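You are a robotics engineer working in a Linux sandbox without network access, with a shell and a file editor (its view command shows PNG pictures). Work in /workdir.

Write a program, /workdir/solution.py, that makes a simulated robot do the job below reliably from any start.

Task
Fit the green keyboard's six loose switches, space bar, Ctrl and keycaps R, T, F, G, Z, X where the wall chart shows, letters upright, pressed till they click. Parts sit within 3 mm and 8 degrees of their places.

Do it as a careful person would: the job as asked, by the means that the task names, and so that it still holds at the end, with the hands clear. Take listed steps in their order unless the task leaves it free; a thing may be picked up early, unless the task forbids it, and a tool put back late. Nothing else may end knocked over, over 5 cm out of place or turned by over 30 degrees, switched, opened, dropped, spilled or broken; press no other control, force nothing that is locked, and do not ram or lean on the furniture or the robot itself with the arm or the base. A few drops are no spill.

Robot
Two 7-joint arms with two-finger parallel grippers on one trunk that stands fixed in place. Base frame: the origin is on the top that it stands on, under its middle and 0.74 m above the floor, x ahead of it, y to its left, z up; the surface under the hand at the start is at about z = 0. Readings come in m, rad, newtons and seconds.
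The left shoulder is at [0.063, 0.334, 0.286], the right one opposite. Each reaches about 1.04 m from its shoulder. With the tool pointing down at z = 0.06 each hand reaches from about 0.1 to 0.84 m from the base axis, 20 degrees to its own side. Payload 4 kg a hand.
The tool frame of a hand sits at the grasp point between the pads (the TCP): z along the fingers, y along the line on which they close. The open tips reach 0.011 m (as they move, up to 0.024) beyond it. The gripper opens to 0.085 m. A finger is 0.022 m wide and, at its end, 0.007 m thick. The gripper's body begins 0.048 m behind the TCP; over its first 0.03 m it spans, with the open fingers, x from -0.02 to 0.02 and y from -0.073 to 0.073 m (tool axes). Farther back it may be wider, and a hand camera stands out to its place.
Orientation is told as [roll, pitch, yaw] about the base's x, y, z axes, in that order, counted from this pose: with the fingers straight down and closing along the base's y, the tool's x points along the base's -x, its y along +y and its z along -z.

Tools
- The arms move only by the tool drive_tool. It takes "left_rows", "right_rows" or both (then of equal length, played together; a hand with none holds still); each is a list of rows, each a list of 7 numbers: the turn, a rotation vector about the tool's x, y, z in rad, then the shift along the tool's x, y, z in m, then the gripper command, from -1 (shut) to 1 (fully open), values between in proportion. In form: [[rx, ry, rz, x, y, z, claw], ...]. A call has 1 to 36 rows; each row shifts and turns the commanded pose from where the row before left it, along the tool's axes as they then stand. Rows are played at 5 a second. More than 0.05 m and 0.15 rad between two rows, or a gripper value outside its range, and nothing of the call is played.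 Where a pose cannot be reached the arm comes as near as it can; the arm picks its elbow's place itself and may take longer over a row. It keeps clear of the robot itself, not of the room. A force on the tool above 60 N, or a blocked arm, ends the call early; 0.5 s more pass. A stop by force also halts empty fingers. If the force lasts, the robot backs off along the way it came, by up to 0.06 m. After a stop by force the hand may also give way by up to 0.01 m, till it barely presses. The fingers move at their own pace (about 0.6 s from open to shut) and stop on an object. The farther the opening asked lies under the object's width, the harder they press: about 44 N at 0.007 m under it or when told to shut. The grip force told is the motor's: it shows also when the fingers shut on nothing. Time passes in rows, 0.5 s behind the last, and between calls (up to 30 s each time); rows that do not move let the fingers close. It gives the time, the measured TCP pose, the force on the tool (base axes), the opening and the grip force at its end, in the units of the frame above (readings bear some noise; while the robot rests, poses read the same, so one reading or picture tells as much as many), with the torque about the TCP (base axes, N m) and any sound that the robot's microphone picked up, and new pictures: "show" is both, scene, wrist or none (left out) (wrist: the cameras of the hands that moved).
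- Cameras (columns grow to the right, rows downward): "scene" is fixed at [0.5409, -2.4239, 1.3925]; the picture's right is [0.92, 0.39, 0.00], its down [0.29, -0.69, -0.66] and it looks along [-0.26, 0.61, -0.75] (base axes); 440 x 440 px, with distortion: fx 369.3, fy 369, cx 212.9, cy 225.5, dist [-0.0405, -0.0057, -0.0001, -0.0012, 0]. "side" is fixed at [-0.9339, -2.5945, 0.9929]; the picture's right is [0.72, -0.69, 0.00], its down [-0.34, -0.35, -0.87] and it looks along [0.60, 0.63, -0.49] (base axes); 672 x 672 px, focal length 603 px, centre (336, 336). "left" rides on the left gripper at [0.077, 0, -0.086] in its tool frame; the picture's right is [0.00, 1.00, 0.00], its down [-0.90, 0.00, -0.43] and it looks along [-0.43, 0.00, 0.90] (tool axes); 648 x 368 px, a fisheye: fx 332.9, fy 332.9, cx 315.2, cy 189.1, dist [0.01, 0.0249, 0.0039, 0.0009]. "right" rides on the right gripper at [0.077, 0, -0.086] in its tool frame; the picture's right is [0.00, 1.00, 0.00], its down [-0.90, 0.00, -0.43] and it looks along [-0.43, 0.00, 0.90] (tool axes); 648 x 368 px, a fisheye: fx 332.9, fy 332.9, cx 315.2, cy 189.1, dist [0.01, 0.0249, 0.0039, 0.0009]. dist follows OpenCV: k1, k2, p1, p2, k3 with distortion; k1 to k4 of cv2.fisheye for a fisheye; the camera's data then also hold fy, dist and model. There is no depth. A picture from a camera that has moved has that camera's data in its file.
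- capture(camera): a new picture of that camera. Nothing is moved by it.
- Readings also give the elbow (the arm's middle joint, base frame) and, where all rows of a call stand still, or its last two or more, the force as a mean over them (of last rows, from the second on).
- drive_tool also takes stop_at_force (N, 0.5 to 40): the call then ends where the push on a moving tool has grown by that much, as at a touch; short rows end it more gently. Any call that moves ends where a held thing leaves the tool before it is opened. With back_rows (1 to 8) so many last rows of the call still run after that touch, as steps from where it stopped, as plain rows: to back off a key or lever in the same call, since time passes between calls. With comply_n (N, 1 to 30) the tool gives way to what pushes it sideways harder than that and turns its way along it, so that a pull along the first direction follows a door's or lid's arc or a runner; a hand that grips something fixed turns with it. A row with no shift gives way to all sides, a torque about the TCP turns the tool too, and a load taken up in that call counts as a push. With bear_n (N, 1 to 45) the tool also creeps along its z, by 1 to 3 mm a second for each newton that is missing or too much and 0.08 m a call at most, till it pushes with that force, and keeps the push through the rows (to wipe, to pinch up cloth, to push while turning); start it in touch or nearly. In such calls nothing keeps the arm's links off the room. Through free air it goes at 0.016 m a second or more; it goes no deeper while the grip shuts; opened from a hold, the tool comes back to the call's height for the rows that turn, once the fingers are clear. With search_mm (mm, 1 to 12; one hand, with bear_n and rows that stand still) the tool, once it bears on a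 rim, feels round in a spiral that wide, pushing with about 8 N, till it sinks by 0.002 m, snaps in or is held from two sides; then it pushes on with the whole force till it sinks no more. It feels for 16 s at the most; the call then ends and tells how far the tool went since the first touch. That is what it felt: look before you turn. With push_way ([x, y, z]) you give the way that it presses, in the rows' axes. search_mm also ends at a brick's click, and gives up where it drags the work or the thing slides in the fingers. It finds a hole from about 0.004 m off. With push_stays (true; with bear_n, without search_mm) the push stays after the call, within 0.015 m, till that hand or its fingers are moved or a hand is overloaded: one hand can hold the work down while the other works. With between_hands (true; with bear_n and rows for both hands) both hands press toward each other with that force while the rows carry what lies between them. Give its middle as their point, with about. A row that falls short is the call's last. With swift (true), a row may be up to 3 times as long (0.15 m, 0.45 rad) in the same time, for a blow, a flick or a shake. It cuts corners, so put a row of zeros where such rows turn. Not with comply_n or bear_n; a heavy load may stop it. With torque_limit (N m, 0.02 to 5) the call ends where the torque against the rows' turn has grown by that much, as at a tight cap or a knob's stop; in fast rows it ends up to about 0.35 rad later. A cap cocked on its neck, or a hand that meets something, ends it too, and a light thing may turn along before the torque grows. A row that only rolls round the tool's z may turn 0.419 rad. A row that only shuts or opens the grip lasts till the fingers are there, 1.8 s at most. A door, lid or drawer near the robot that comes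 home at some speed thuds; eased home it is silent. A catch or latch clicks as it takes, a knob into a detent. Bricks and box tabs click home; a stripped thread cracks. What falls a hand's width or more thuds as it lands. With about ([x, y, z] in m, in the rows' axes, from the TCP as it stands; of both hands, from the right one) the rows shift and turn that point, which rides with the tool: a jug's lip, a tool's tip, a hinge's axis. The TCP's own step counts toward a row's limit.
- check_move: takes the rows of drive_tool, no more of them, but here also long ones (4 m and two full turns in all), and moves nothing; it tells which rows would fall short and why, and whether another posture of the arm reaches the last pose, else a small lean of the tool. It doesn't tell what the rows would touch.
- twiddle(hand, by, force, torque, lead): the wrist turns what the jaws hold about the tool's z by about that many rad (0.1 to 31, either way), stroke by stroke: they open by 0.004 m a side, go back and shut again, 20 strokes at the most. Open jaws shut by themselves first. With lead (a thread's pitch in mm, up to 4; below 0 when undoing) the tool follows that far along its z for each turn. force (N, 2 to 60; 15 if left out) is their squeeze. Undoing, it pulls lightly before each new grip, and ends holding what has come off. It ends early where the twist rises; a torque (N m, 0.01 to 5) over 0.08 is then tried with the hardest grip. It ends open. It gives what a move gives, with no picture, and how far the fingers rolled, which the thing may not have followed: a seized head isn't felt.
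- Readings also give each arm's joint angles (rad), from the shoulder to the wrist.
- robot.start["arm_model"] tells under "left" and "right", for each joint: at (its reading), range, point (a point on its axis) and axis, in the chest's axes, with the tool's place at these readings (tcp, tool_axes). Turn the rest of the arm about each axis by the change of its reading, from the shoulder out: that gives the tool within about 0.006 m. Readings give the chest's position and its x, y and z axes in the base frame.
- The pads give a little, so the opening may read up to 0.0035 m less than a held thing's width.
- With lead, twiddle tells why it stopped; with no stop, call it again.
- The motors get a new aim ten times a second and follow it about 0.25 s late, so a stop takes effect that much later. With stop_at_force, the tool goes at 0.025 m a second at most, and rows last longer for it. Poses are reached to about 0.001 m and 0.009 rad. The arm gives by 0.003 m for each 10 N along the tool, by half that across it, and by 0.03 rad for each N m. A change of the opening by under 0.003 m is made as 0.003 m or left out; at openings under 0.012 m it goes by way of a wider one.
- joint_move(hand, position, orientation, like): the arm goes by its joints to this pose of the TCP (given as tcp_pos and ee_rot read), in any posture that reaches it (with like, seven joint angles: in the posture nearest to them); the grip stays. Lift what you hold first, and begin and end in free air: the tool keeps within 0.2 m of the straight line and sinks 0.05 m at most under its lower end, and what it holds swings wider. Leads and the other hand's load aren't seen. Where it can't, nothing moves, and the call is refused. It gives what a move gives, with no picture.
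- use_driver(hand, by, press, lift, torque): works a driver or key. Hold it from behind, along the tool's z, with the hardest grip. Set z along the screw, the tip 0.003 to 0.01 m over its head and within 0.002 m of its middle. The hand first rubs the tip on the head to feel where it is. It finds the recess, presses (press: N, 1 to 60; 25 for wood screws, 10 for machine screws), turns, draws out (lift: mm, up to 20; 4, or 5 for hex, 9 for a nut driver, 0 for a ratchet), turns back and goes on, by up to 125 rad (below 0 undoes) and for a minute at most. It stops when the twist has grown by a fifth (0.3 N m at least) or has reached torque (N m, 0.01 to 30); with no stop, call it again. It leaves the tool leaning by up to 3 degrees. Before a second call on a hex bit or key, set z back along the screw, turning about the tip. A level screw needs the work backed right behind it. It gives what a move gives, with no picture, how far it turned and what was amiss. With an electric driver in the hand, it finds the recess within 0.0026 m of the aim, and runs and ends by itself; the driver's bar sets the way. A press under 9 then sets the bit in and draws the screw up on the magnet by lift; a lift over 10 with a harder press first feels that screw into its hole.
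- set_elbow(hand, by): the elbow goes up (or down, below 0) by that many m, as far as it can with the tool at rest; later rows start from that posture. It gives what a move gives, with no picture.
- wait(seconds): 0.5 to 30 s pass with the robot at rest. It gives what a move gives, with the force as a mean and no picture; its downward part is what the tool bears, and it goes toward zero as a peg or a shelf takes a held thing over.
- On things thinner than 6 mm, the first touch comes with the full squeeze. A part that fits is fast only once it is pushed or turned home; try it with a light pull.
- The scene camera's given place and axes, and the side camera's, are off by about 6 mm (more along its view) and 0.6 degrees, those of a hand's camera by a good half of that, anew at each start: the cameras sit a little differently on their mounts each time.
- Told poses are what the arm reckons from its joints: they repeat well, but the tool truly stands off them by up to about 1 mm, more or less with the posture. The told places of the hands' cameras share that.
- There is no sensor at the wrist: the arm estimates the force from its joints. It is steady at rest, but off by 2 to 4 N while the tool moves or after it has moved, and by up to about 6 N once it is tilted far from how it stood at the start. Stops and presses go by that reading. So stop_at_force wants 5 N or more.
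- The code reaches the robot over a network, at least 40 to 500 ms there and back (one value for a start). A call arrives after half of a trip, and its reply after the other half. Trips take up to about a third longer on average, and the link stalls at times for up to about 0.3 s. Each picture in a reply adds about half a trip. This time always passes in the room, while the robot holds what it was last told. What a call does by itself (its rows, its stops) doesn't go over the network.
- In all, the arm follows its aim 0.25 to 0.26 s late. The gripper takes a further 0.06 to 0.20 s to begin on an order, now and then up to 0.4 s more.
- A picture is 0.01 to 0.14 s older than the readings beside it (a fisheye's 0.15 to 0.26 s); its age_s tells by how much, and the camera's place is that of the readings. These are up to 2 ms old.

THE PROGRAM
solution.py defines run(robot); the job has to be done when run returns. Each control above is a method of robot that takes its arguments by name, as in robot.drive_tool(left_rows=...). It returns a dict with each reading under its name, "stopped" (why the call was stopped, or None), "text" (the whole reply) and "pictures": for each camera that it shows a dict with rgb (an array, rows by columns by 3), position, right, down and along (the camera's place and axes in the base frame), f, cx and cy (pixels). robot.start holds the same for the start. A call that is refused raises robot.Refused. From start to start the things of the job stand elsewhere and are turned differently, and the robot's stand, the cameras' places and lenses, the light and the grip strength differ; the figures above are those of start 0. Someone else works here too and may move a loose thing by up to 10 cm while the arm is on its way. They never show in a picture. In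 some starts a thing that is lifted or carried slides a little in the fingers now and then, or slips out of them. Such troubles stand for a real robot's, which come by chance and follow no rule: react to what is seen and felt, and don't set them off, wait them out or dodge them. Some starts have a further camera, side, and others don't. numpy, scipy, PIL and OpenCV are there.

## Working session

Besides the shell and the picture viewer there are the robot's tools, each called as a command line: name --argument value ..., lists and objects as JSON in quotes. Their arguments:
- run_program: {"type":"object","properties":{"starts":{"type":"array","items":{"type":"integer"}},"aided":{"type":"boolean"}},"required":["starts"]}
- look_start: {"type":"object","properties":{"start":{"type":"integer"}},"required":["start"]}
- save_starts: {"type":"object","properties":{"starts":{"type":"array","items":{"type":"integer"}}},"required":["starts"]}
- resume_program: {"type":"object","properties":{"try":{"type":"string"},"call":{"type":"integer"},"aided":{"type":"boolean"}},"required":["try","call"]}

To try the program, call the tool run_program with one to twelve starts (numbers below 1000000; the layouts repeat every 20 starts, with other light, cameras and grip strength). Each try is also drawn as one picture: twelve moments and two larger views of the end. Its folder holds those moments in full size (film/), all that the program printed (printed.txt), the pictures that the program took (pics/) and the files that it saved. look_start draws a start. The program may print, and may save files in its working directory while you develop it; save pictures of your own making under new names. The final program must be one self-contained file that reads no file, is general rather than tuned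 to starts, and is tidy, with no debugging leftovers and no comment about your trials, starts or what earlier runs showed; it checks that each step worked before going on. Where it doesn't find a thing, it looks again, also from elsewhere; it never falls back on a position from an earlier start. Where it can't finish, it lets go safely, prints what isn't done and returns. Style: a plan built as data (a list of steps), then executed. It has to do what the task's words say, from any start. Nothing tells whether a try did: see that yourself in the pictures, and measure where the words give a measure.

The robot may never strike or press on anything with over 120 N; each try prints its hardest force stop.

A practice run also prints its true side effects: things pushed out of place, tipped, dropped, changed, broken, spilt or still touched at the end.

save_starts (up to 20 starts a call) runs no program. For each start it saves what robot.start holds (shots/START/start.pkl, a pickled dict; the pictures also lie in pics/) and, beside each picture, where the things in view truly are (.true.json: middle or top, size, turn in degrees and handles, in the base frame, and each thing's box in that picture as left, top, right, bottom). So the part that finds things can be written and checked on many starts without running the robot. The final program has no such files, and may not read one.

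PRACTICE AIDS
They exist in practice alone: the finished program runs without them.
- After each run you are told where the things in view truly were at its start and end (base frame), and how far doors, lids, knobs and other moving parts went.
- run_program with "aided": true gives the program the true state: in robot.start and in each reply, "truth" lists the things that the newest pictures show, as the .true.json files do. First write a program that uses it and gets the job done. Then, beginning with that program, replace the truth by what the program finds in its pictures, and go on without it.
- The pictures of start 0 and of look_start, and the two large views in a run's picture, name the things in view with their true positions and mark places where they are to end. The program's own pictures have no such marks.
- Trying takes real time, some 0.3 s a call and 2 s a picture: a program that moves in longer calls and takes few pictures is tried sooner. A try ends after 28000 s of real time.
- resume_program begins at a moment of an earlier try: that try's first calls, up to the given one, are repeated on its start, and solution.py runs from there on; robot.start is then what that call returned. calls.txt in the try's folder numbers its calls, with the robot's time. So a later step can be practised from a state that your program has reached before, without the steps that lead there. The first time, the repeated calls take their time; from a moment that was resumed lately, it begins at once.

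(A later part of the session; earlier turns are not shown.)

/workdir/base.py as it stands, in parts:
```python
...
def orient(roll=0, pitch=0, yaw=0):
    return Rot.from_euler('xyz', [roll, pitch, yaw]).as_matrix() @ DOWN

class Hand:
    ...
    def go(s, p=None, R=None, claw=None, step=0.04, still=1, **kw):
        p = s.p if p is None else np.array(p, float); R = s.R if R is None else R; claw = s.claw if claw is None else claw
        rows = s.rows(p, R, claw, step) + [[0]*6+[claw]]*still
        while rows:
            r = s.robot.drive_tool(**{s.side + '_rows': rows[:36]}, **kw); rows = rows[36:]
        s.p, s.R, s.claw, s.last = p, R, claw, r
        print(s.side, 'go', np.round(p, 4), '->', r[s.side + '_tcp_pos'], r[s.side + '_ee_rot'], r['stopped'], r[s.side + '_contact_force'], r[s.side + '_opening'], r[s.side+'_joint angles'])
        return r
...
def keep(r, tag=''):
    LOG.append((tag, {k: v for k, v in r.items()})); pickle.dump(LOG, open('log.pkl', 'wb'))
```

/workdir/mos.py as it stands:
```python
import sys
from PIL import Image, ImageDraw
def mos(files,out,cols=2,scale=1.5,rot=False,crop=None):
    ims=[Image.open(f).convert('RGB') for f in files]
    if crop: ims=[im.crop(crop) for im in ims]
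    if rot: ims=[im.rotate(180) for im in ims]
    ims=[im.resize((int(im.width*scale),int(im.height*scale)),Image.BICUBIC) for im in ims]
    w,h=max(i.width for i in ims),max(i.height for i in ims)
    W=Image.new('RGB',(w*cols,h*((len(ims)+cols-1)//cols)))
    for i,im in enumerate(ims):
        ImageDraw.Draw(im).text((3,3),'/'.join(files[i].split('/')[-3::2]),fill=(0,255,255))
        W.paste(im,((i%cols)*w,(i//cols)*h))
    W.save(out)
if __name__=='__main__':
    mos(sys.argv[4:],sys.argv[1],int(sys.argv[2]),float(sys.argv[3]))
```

View /workdir/v/a.png

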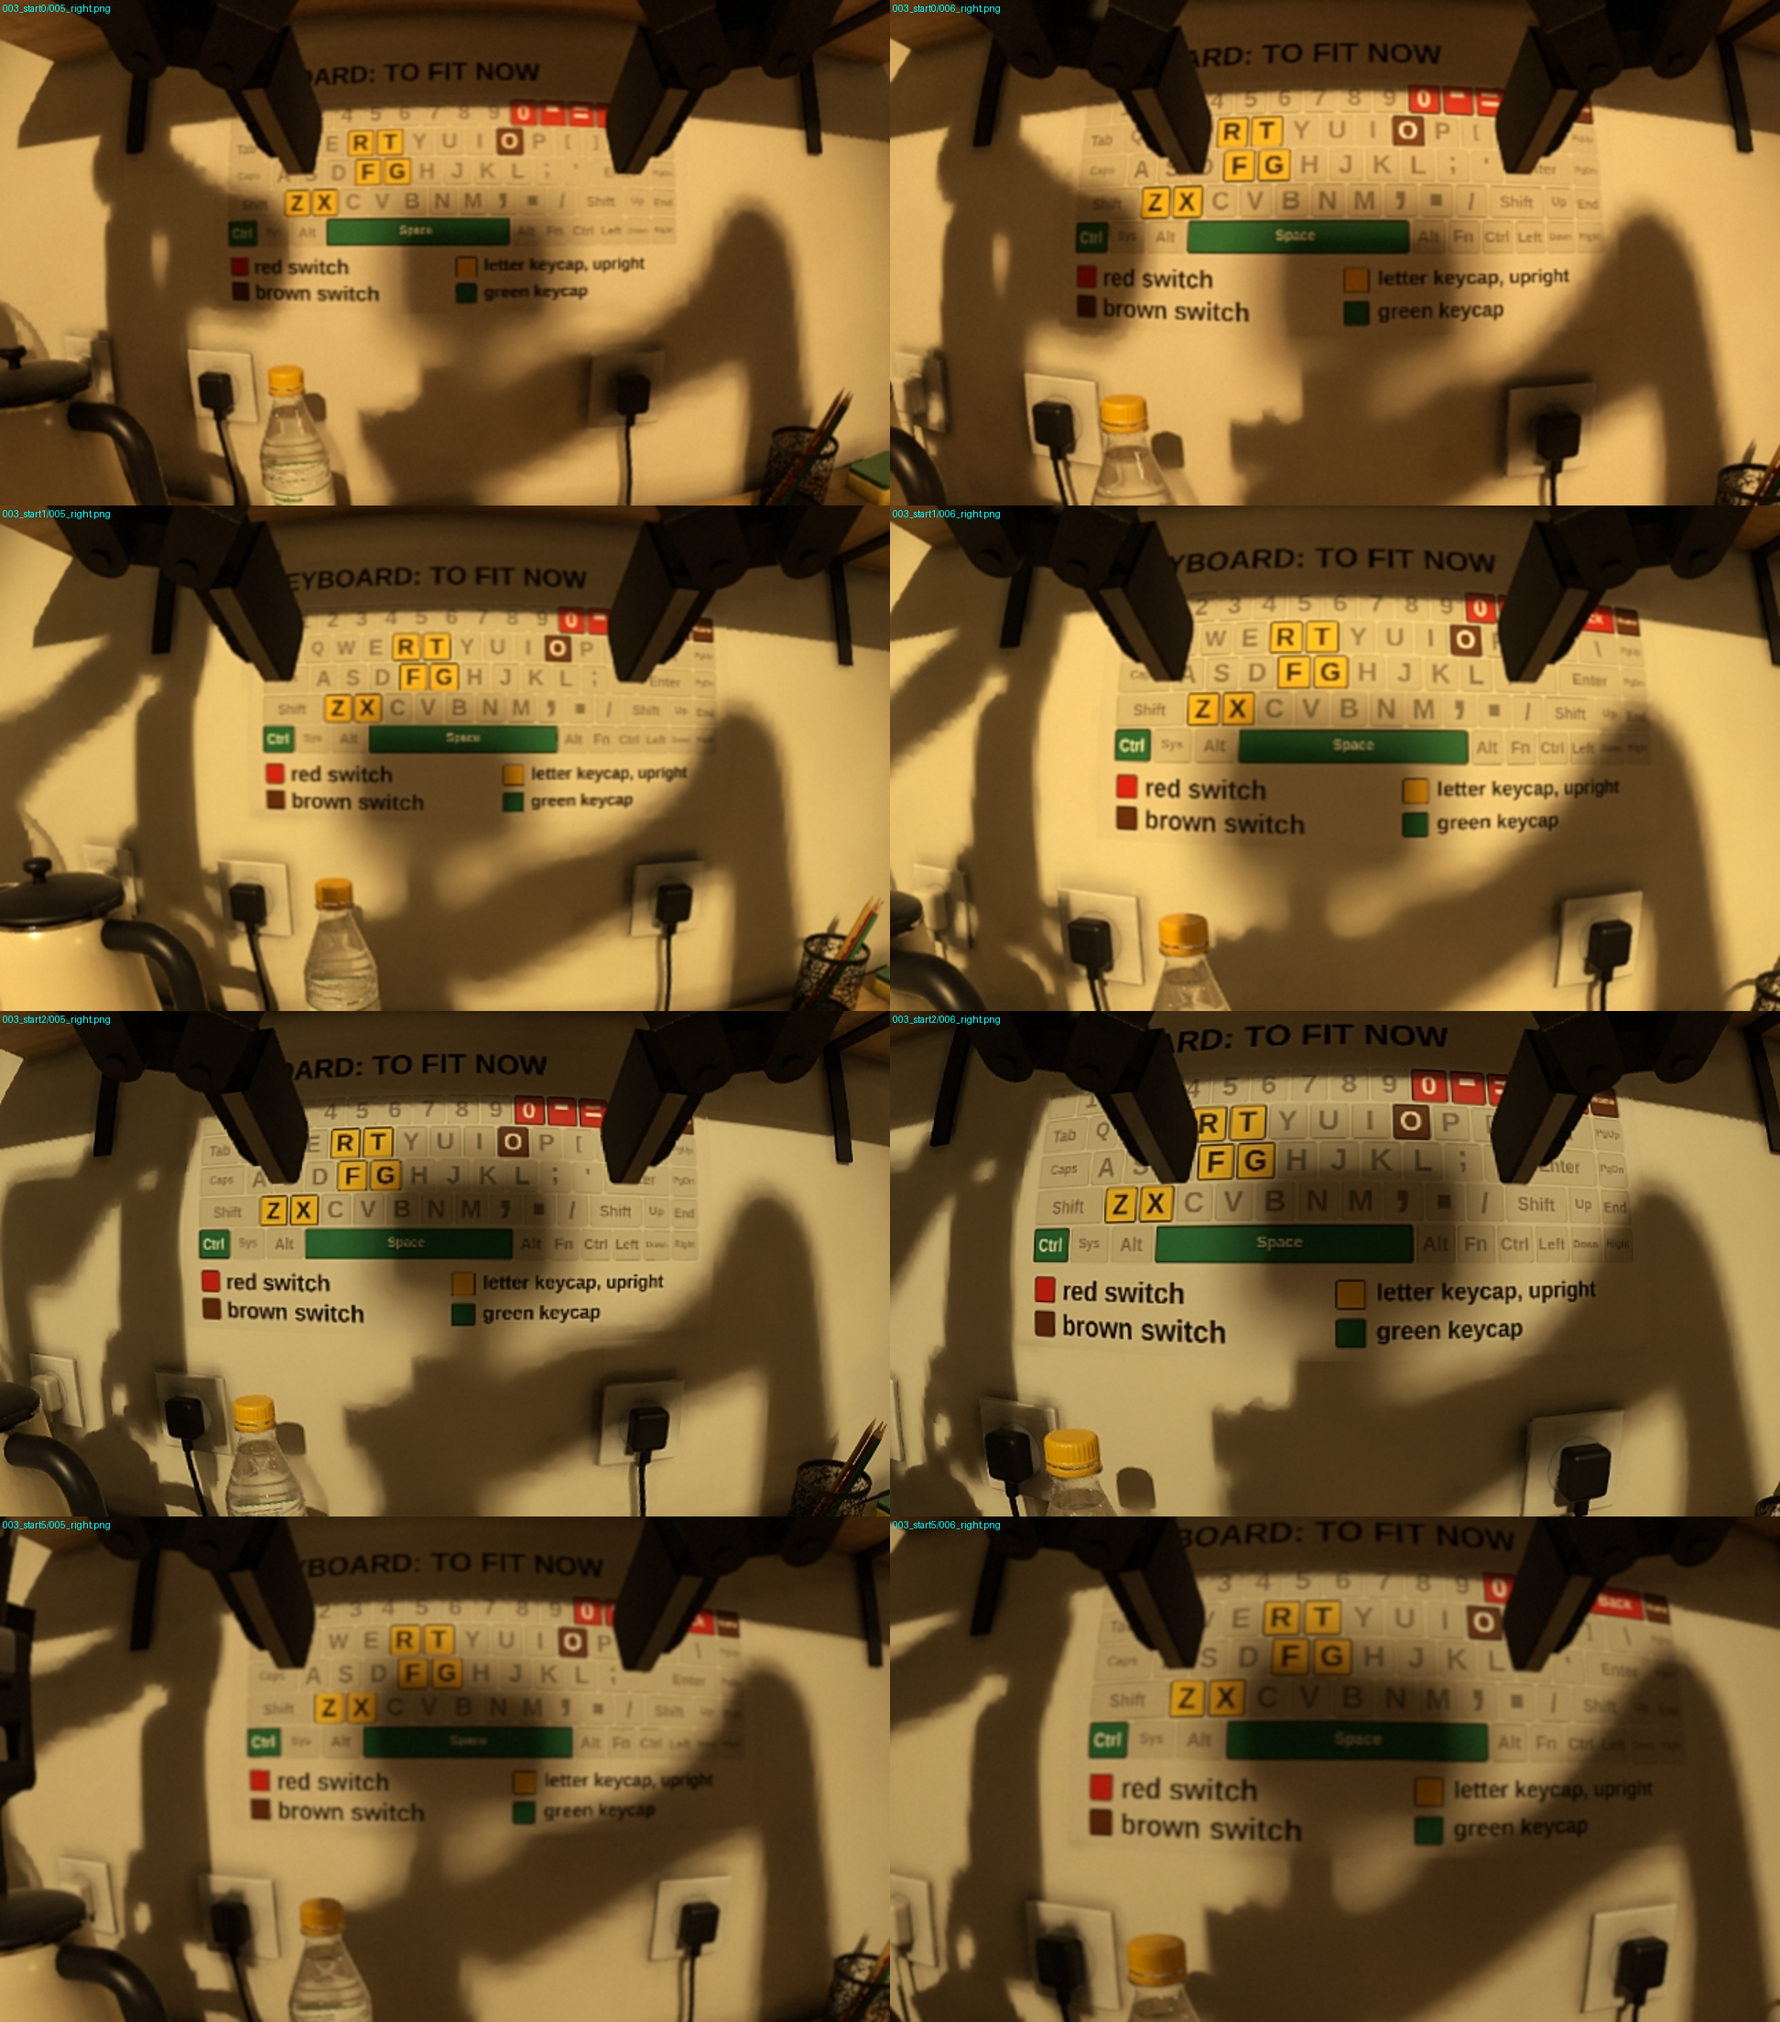

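View /workdir/v/b.png

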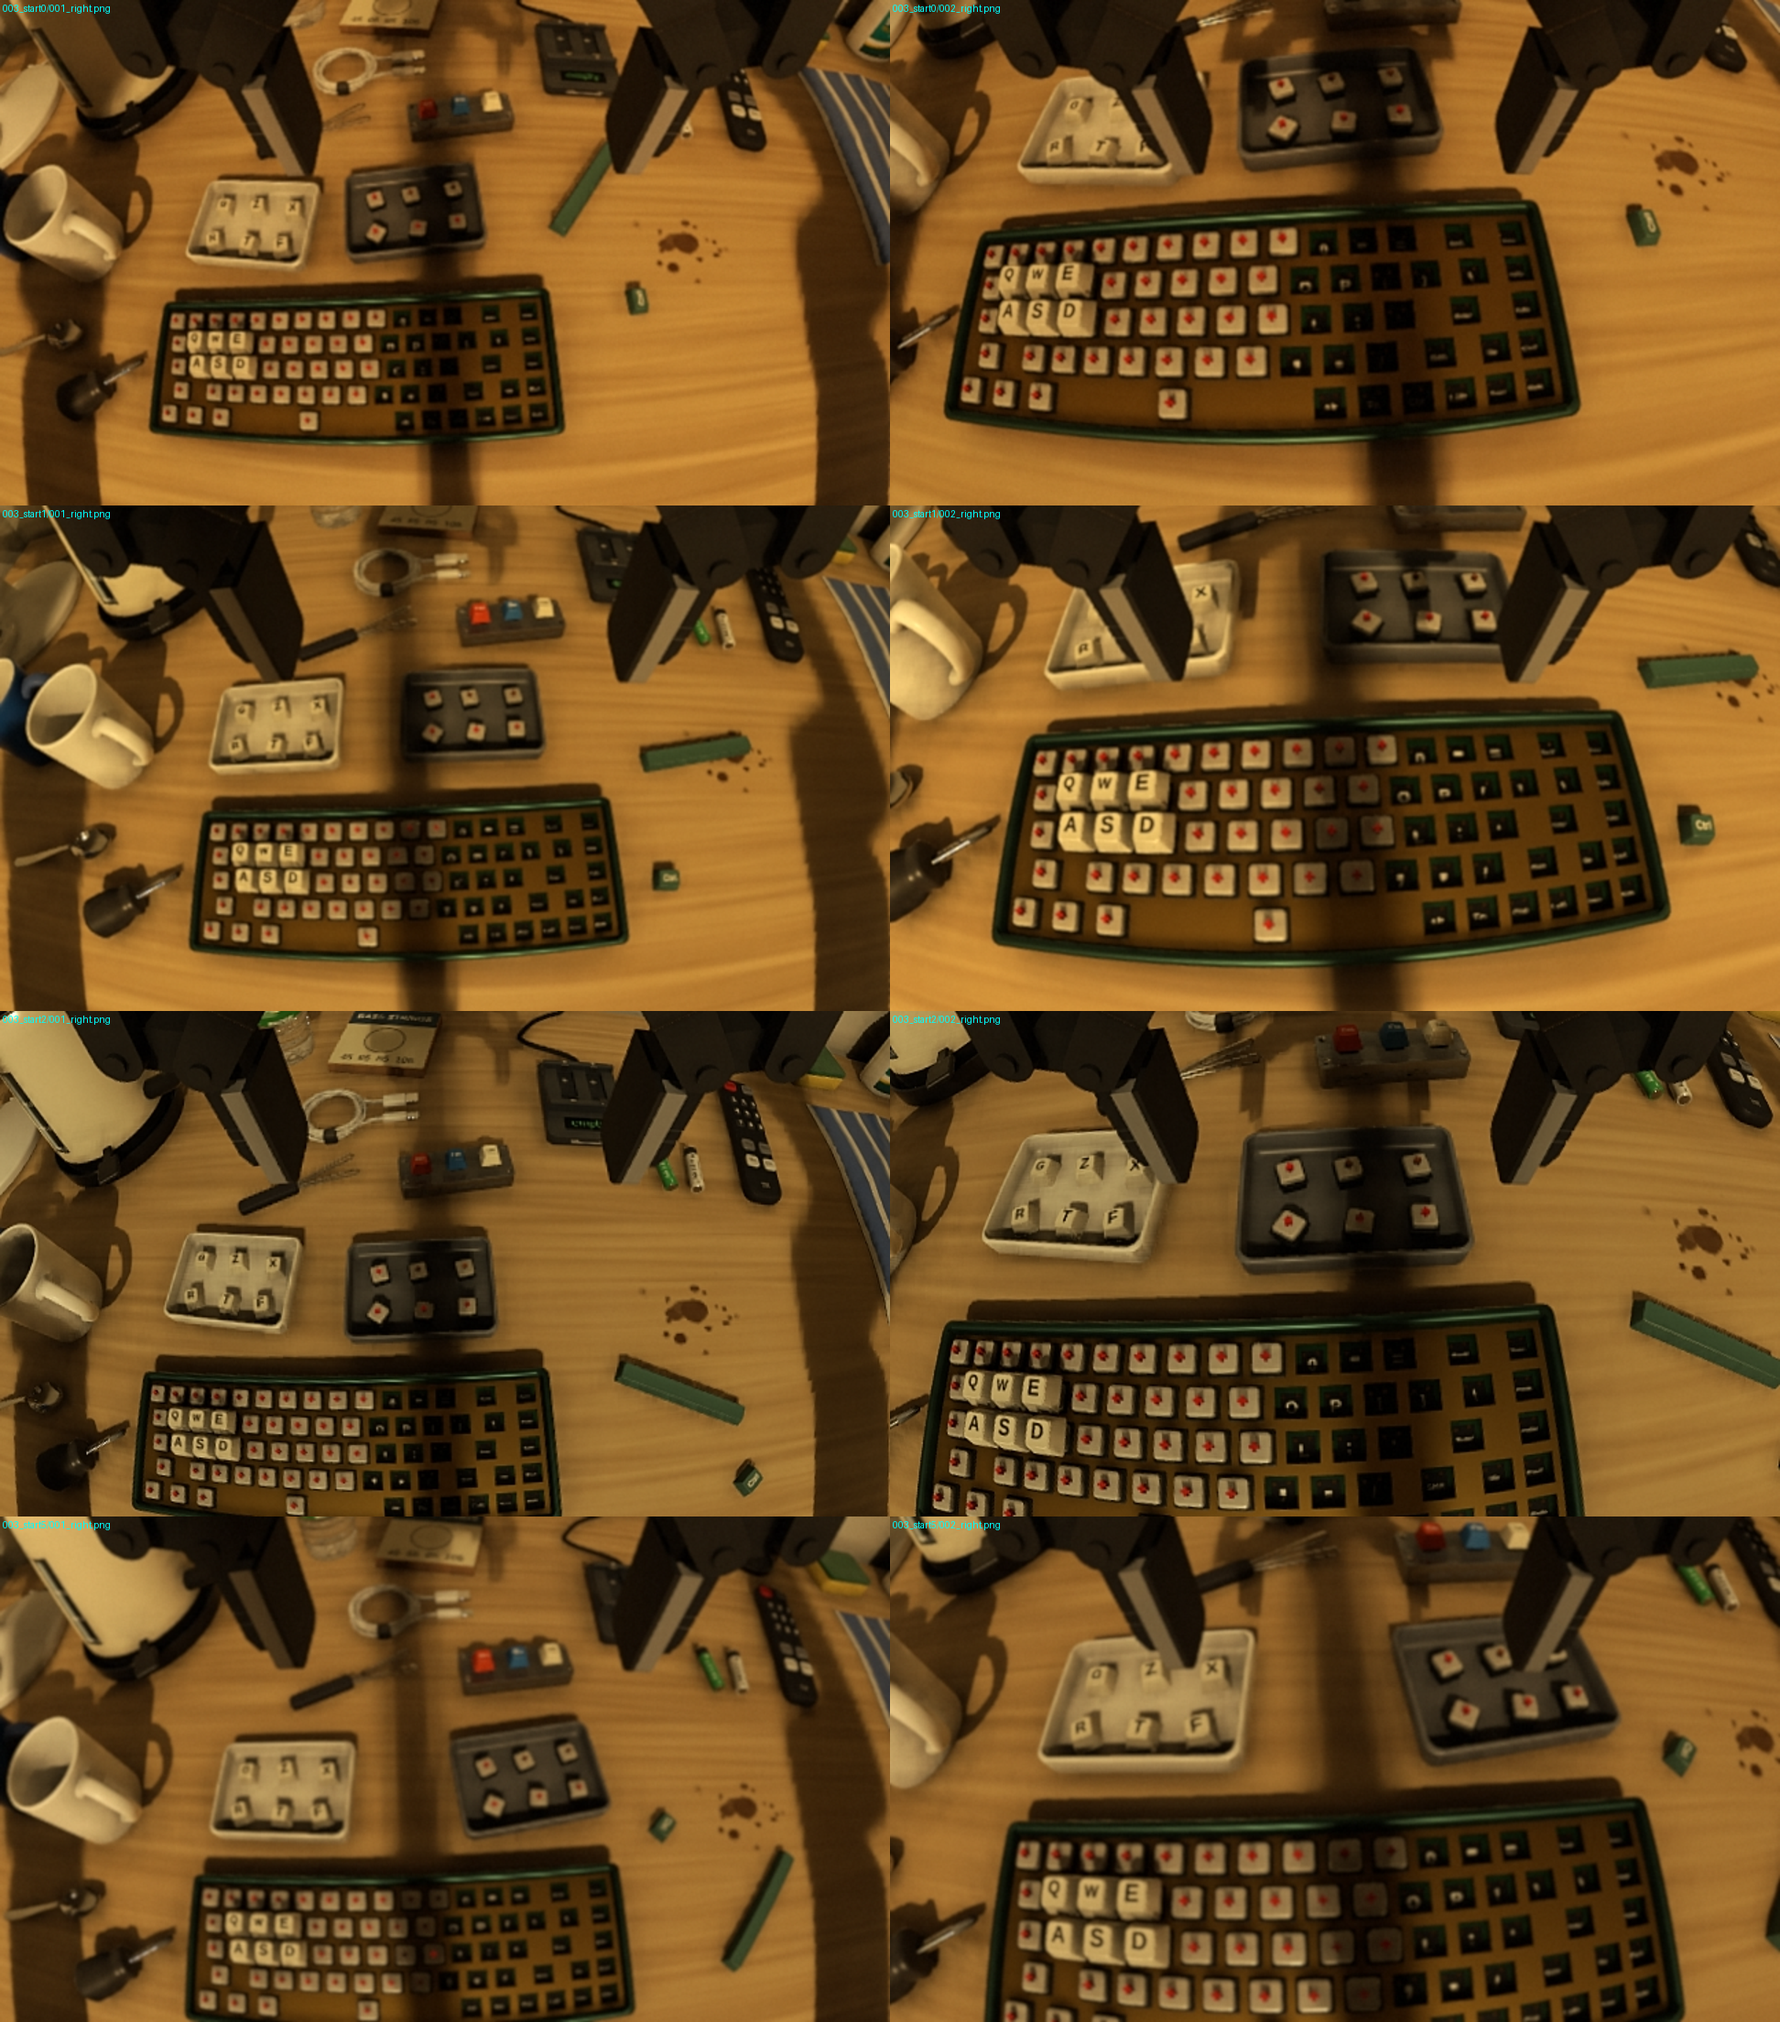

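```bash
cd /workdir; python3 -c "
import pickle
L=pickle.load(open('runs/002_start0/log.pkl','rb'))
seen=set()
for tag,r in L:
    for t in r.get('truth',[]):
        k=(t['name'],tuple(t['centre']))
        if k not in seen:
            seen.add(k)
            if t['centre'][0]<0.325: print(t)
print(L[0][1].keys())
"
python3 -c "
from mos import *
mos(['runs/003_start2/pics/002_right.png'],'v/a.png',1,5,rot=True,crop=(200,130,600,300))
"; python3 -c "
from PIL import Image
Image.open('shots/0/pics/000_side.png').crop((0,20,340,340)).resize((1190,1120),Image.LANCZOS).save('v/b.png')"
```

```text
{'name': 'letter o key socket', 'centre': [0.296, 0.053, 0.007], 'moves': 'slides', 'axis': [0.0, 0.0, -1.0], 'now': -0.0, 'shut_open': [0.0, 0.0]}
{'name': 'switch stem', 'centre': [0.276, 0.066, 0.021], 'moves': 'slides', 'axis': [0.0, 0.0, -1.0], 'now': -0.0, 'shut_open': [0.0, 0.003]}
{'name': 'switch stem', 'centre': [0.273, 0.123, 0.021], 'moves': 'slides', 'axis': [0.0, 0.0, -1.0], 'now': -0.0, 'shut_open': [0.0, 0.003]}
{'name': 'letter keycap', 'centre': [0.29, 0.167, 0.028], 'size': [0.017, 0.017, 0.01], 'yaw': -90.0, 'tilt': 0, 'foot_top_z': [0.023, 0.033]}
{'name': 'letter keycap', 'centre': [0.271, 0.161, 0.028], 'size': [0.017, 0.017, 0.01], 'yaw': -90.0, 'tilt': 0, 'foot_top_z': [0.023, 0.033]}
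{'name': 'switch stem', 'centre': [0.309, 0.177, 0.021], 'moves': 'slides', 'axis': [0.0, 0.0, -1.0], 'now': -0.0, 'shut_open': [0.0, 0.003]}
dict_keys(['stopped', 'text', 'time', 'left_tcp_pos', 'left_ee_rot', 'left_contact_force', 'left_ft_torque', 'left_opening', 'left_grip_force', 'left_joint angles', 'left_elbow', 'right_tcp_pos', 'right_ee_rot', 'right_contact_force', 'right_ft_torque', 'right_opening', 'right_grip_force', 'right_joint angles', 'right_elbow', "right joints allow a turn about the tool's z of", 'chest position', 'chest axes', 'truth', 'pictures'])
```

View /workdir/v/b.png

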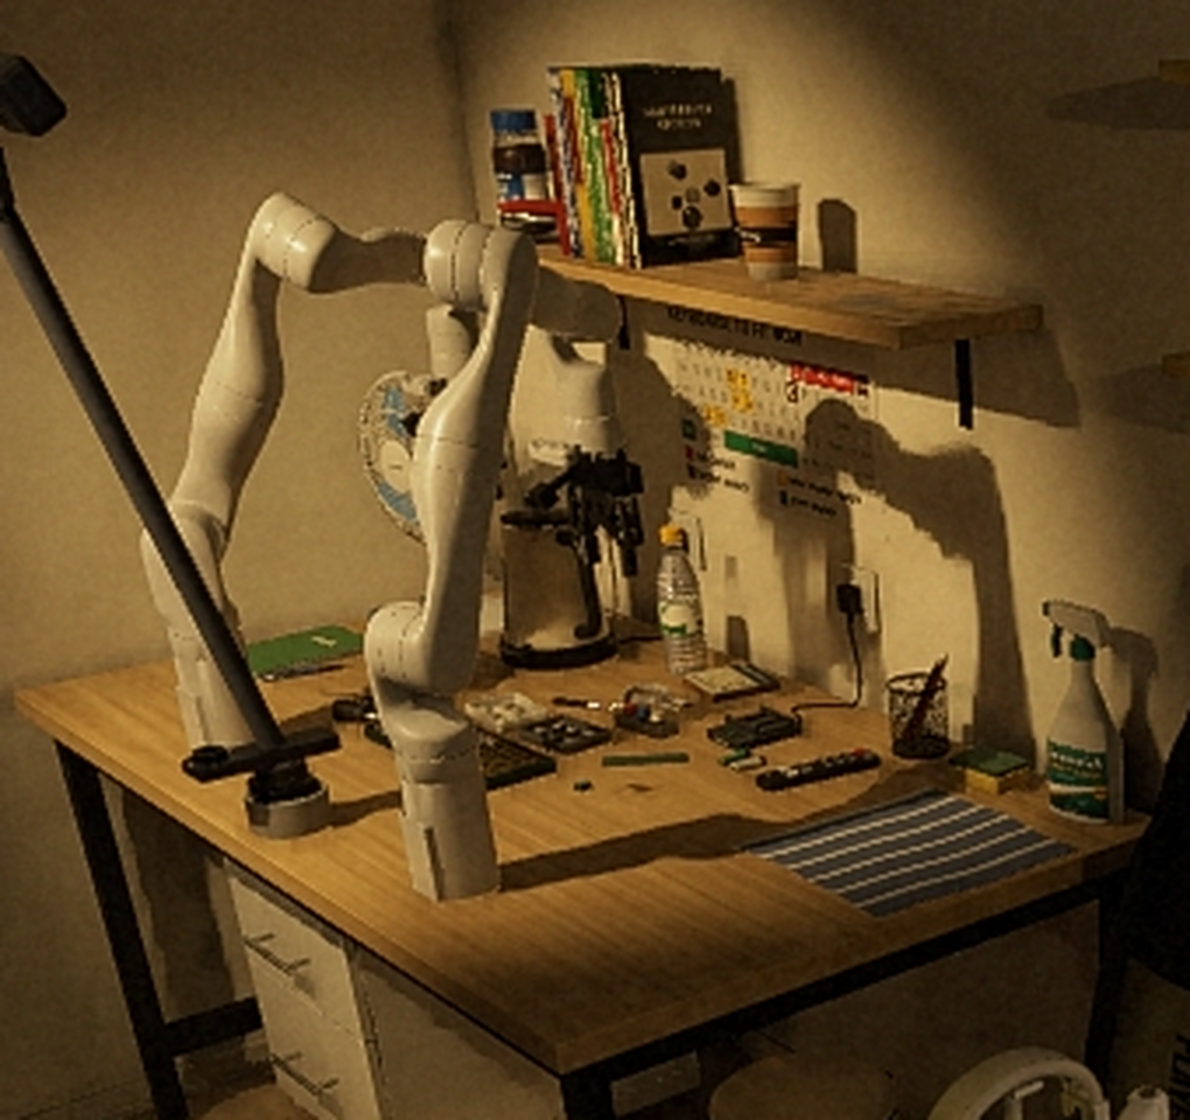

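```bash
cd /workdir; sed -i "s/^        print(s.side, 'go'.*/        print(s.side[0], r[s.side + '_tcp_pos'], r[s.side + '_ee_rot'], r['stopped'], r[s.side + '_contact_force'], r[s.side + '_opening'], file=open('moves.txt','a'))/" base.py; cat > ex.py <<'EOF'
def look(h, pt, yaw, z, back=0.04, pitch=0.0, tag=''):
    p = np.array([pt[0] + back*np.cos(yaw), pt[1] + back*np.sin(yaw), z])
    r = h.go(p, orient(0, pitch, yaw), show='wrist', still=3); keep(r, tag)
def run(robot):
    L = Hand(robot, 'left'); h = Hand(robot, 'right')
    L.go([0.33, 0.45, 0.33], orient())
    T = robot.start['truth']
    sw = np.mean([t['centre'] for t in T if 'key switch' in t['name']], 0)
    cp = np.mean([t['centre'] for t in T if 'letter keycap' in t['name'] and t['centre'][2] < 0.02], 0)
    ct = [t['centre'] for t in T if 'control' in t['name']][0]
    sb = [t['centre'] for t in T if 'space' in t['name']][0]
    kb = np.array([0.273, 0.105]) if sw[0] > 0.38 else np.array([0.225, 0.1])
    h.go([*kb, 0.2])
    for yaw in [0, 0.7, 1.4, 0.35, -0.7, -1.4]:
        look(h, kb, yaw, 0.07, tag='kb')
    look(h, kb, 0, 0.13, tag='kb')
    look(h, kb, 0, 0.07, back=-0.02, pitch=-0.4, tag='kb')
    look(h, kb, 0, 0.07, back=0.06, pitch=0.4, tag='kb')
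    look(h, kb + [0.02, -0.12], 0, 0.055, tag='kb')
    look(h, kb + [0.02, -0.12], 0, 0.055, back=0.07, tag='kb')
    look(h, kb + [0.0, 0.04], 0, 0.055, back=0.07, tag='kb')
    look(h, sw, 0, 0.05, back=0.04, tag='sw')
    look(h, sw, 0, 0.05, back=-0.02, pitch=-0.5, tag='sw')
    h.go(h.p + [0, 0, 0.03], orient())
    look(h, cp, 0, 0.08, back=0.04, tag='cp')
    look(h, cp, 0, 0.05, back=0.04, tag='cp')
    look(h, cp, 0, 0.05, back=-0.02, pitch=-0.5, tag='cp')
    h.go(h.p + [0, 0, 0.05], orient())
    look(h, sb, 0, 0.1, back=0.04, tag='sb')
    look(h, sb, 0, 0.05, back=0.04, tag='sb')
    look(h, sb, 0.9, 0.05, back=0.04, tag='sb')
    look(h, ct, 0, 0.05, back=0.05, tag='ct')
    look(h, ct, 1.2, 0.05, back=0.05, tag='ct')
    h.go([0.38, -0.25, 0.06], orient())
    for w in [0.085, 0.04, 0.024, 0.016, 0.0]:
        h.go([0.38, -0.25, 0.05], claw=w/0.0425-1, still=4)
        r = h.go([0.38, -0.25, 0.0], step=0.002, stop_at_force=5, still=0)
        h.p = np.array(r['right_tcp_pos'])
        r = h.go(still=3, show='wrist'); keep(r, 'touch')
        print(w, r['right_tcp_pos'], r['right_opening'], r['right_contact_force'])
EOF
cat base.py ex.py > solution.py
```

```text
(no output)
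```

run_program --starts '[0]' --aided true

```text
start 0: the program ran to its end; ended at 94 s after 42 calls; force stops 0; side effects: none; picture: runs/004_start0/film.png
truly, at the start (base frame, m): red key switch middle [0.388, 0.069, 0.01], turned -118.0 degrees; red key switch middle [0.392, 0.035, 0.01], turned -96.0 degrees; red key switch middle [0.398, 0.003, 0.01], turned -85.0 degrees; red key switch middle [0.42, 0.073, 0.01], turned -69.0 degrees; brown key switch middle [0.424, 0.042, 0.01], turned -72.0 degrees; brown key switch middle [0.429, 0.006, 0.01], turned -74.0 degrees; letter keycap middle [0.384, 0.22, 0.009], turned -73.0 degrees; letter keycap middle [0.38, 0.184, 0.009], turned -99.0 degrees; letter keycap middle [0.379, 0.151, 0.009], turned -78.0 degrees; letter keycap middle [0.419, 0.217, 0.009], turned -93.0 degrees; letter keycap middle [0.417, 0.182, 0.009], turned -77.0 degrees; letter keycap middle [0.413, 0.146, 0.009], turned -84.0 degrees; space bar middle [0.442, -0.115, 0.005], turned -39.0 degrees; control keycap middle [0.331, -0.145, 0.005], turned 2.0 degrees; kettle lid middle [0.611, 0.404, 0.215], turned to -0.0 degrees (shut 0.0, open 82.0); kettle middle [0.61, 0.376, 0.114], turned -90.0 degrees
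truly, at the end (base frame, m): red key switch middle [0.388, 0.069, 0.01], turned -118.0 degrees; red key switch middle [0.392, 0.035, 0.01], turned -96.0 degrees; red key switch middle [0.398, 0.003, 0.01], turned -85.0 degrees; red key switch middle [0.42, 0.073, 0.01], turned -69.0 degrees; brown key switch middle [0.424, 0.042, 0.01], turned -72.0 degrees; brown key switch middle [0.429, 0.006, 0.01], turned -74.0 degrees; letter keycap middle [0.384, 0.22, 0.009], turned -73.0 degrees; letter keycap middle [0.38, 0.184, 0.009], turned -99.0 degrees; letter keycap middle [0.379, 0.151, 0.009], turned -78.0 degrees; letter keycap middle [0.419, 0.217, 0.009], turned -93.0 degrees; letter keycap middle [0.417, 0.182, 0.009], turned -77.0 degrees; letter keycap middle [0.413, 0.146, 0.009], turned -84.0 degrees; space bar middle [0.442, -0.115, 0.005], turned -39.0 degrees; control keycap middle [0.331, -0.145, 0.005], turned 2.0 degrees; rechargeable battery middle [0.53, -0.237, 0.007], turned -96.0 degrees; rechargeable battery middle [0.53, -0.202, 0.007], turned -82.0 degrees
truly, parts that move: kettle lid turns from 0 (shut) to 82 (open) degrees: -0 at the start, -0 to -0 on the way, -0 at the end; switch stem slides from 0 (shut) to 3 (open) mm: -0 at the start, -0 to -0 on the way, -0 at the end; back key socket slides from 0 (shut) to 0 (open) mm: -0 at the start, -0 to -0 on the way, -0 at the end; equals key socket slides from 0 (shut) to 0 (open) mm: -0 at the start, -0 to -0 on the way, -0 at the end; home key socket slides from 0 (shut) to 0 (open) mm: -0 at the start, -0 to -0 on the way, -0 at the end; page up key socket slides from 0 (shut) to 0 (open) mm: -0 at the start, -0 to -0 on the way, -0 at the end
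0.085 [0.3795, -0.2497, 0.0107] 0.0851 [-0.8, -1.5, 2.3]
0.04 [0.3798, -0.2505, 0.0222] 0.0405 [0.4, -1.9, 1.5]
0.024 [0.3799, -0.2502, 0.0238] 0.0244 [0.3, -1.2, 1.7]
0.016 [0.3801, -0.2504, 0.0242] 0.0165 [-0.1, -0.8, 1.4]
0.0 [0.3795, -0.2503, 0.0235] 0.0 [0.6, -1.6, 1.2]
```

```bash
cd /workdir; cat runs/004_start0/moves.txt | head -30; python3 -c "
import pickle,numpy as np
from PIL import Image
L=pickle.load(open('runs/004_start0/log.pkl','rb'))
print([(i,t) for i,(t,r) in enumerate(L)])
seen=set()
for tag,r in L:
    for t in r.get('truth',[]):
        k=(t['name'],tuple(t['centre']))
        if k not in seen:
            seen.add(k)
            if t['centre'][0]<0.325: print(t['name'],t['centre'],t.get('yaw'))
def im(i,c,s): 
    a=Image.fromarray(L[i][1]['pictures']['right']['rgb']).crop(c).rotate(180); return a.resize((int(a.width*s),int(a.height*s)),Image.BICUBIC)
W=Image.new('RGB',(1800,1400))
W.paste(im(12,(165,20,465,250),3),(0,0));W.paste(im(13,(165,20,465,250),3),(900,0))
W.paste(im(15,(165,20,465,250),3),(0,700));W.paste(im(16,(165,20,465,250),3),(900,700))
W.save('v/a.png')
W=Image.new('RGB',(1800,1400))
W.paste(im(9,(165,20,465,250),3),(0,0));W.paste(im(7,(165,20,465,250),3),(900,0))
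W.paste(im(19,(165,20,465,250),3),(0,700));W.paste(im(21,(240,70,390,185),6),(900,700))
W.save('v/b.png')
"
```

```text
l [0.33, 0.4496, 0.3299] [0.0, -0.002, -0.002] None [0.2, 0.6, -0.8] 0.0851
r [0.2728, 0.1055, 0.1993] [-0.002, 0.0, -0.002] None [1.2, -1.7, 0.3] 0.0851
r [0.3134, 0.105, 0.0701] [-0.002, 0.0, 0.0] None [0.4, -1.4, -0.4] 0.0851
r [0.3041, 0.1305, 0.07] [0.002, 0.0, 0.703] None [0.4, -1.6, -0.4] 0.0851
r [0.2804, 0.1444, 0.0698] [0.0, -0.003, 1.401] None [0.9, -0.8, -0.7] 0.0851
r [0.3102, 0.1186, 0.07] [-0.002, -0.005, 0.353] None [-0.8, -1.4, 0.1] 0.0851
r [0.3036, 0.0796, 0.0701] [-0.002, -0.003, -0.699] None [1.0, -0.3, -0.3] 0.0851
r [0.2797, 0.0659, 0.0698] [0.0, -0.004, -1.4] None [1.1, -0.6, 1.2] 0.0851
r [0.3128, 0.1052, 0.1302] [0.0, -0.004, 0.0] None [0.0, -2.2, 0.3] 0.0851
r [0.253, 0.1054, 0.07] [-0.002, -0.405, 0.0] None [1.2, -1.8, -0.2] 0.0851
r [0.3327, 0.1054, 0.0703] [0.0, 0.396, 0.0] None [-0.9, -0.4, 0.6] 0.0851
r [0.3328, -0.0142, 0.0555] [0.004, 0.004, -0.002] None [0.0, -1.4, -0.1] 0.0851
r [0.3629, -0.015, 0.0547] [0.002, 0.004, -0.002] None [-0.1, -1.2, -1.0] 0.0851
r [0.3433, 0.1455, 0.0551] [0.0, -0.002, -0.002] None [0.5, -1.4, 0.8] 0.0851
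r [0.4485, 0.0382, 0.0506] [0.0, -0.002, -0.002] None [-0.3, -0.1, 0.9] 0.0851
r [0.3887, 0.0384, 0.0504] [0.002, -0.502, -0.003] None [1.4, -2.9, 0.8] 0.0851
r [0.3886, 0.0386, 0.08] [0.0, 0.0, 0.003] None [0.6, -1.1, 0.2] 0.0851
r [0.4381, 0.1834, 0.0799] [-0.002, 0.0, 0.003] None [0.5, -0.7, -0.8] 0.0851
r [0.4384, 0.1831, 0.0503] [0.0, 0.0, 0.003] None [-0.7, -2.2, -0.4] 0.0851
r [0.3789, 0.1839, 0.0499] [0.0, -0.499, -0.003] None [1.2, -2.0, 0.0] 0.0851
r [0.3778, 0.1839, 0.1003] [0.002, 0.0, -0.003] None [0.3, -0.8, -0.9] 0.0851
r [0.4811, -0.1152, 0.1007] [0.002, 0.0, -0.003] None [0.3, -0.9, -0.2] 0.0851
r [0.4818, -0.1148, 0.0505] [0.002, 0.0, -0.003] None [1.1, -1.6, 1.4] 0.0851
r [0.4663, -0.0827, 0.0503] [-0.003, 0.0, 0.899] None [0.1, -2.2, 0.5] 0.0851
r [0.3807, -0.145, 0.0501] [-0.002, -0.004, 0.0] None [1.8, -0.5, 0.8] 0.0851
r [0.3489, -0.0983, 0.0505] [-0.001, -0.003, 1.201] None [0.8, -1.7, 0.1] 0.0851
r [0.3795, -0.2499, 0.06] [-0.002, -0.004, -0.002] None [-0.1, 0.8, -0.2] 0.0851
r [0.3794, -0.2501, 0.0506] [-0.003, -0.004, 0.0] None [-0.3, -0.5, 1.2] 0.0851
r [0.3795, -0.2497, 0.0107] [-0.002, -0.004, 0.0] stopped in row 22 (right hand): the force on the tool changed by as much as was asked; the commanded pose now lies on the row's line, as far along as the tool got [-0.3, -1.3, 2.5] 0.0851
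r [0.3795, -0.2497, 0.0107] [-0.002, -0.004, 0.0] None [-0.8, -1.5, 2.3] 0.0851
[(0, 'kb'), (1, 'kb'), (2, 'kb'), (3, 'kb'), (4, 'kb'), (5, 'kb'), (6, 'kb'), (7, 'kb'), (8, 'kb'), (9, 'kb'), (10, 'kb'), (11, 'kb'), (12, 'sw'), (13, 'sw'), (14, 'cp'), (15, 'cp'), (16, 'cp'), (17, 'sb'), (18, 'sb'), (19, 'sb'), (20, 'ct'), (21, 'ct'), (22, 'touch'), (23, 'touch'), (24, 'touch'), (25, 'touch'), (26, 'touch')]
switch stem [0.311, 0.12, 0.021] None
switch stem [0.293, 0.11, 0.021] None
switch stem [0.31, 0.139, 0.021] None
switch stem [0.292, 0.129, 0.021] None
letter keycap [0.271, 0.161, 0.028] -90.0
letter keycap [0.29, 0.167, 0.028] -90.0
switch stem [0.312, 0.101, 0.021] None
switch stem [0.313, 0.082, 0.021] None
switch stem [0.295, 0.072, 0.021] None
switch stem [0.276, 0.066, 0.021] None
switch stem [0.255, 0.113, 0.021] None
switch stem [0.256, 0.094, 0.021] None
half-built keyboard [0.275, 0.09, 0.01] -87.0
back key socket [0.319, -0.022, 0.007] None
equals key socket [0.317, 0.007, 0.007] None
switch stem [0.309, 0.158, 0.021] None
switch stem [0.309, 0.177, 0.021] None
home key socket [0.32, -0.05, 0.007] None
page up key socket [0.301, -0.051, 0.007] None
```

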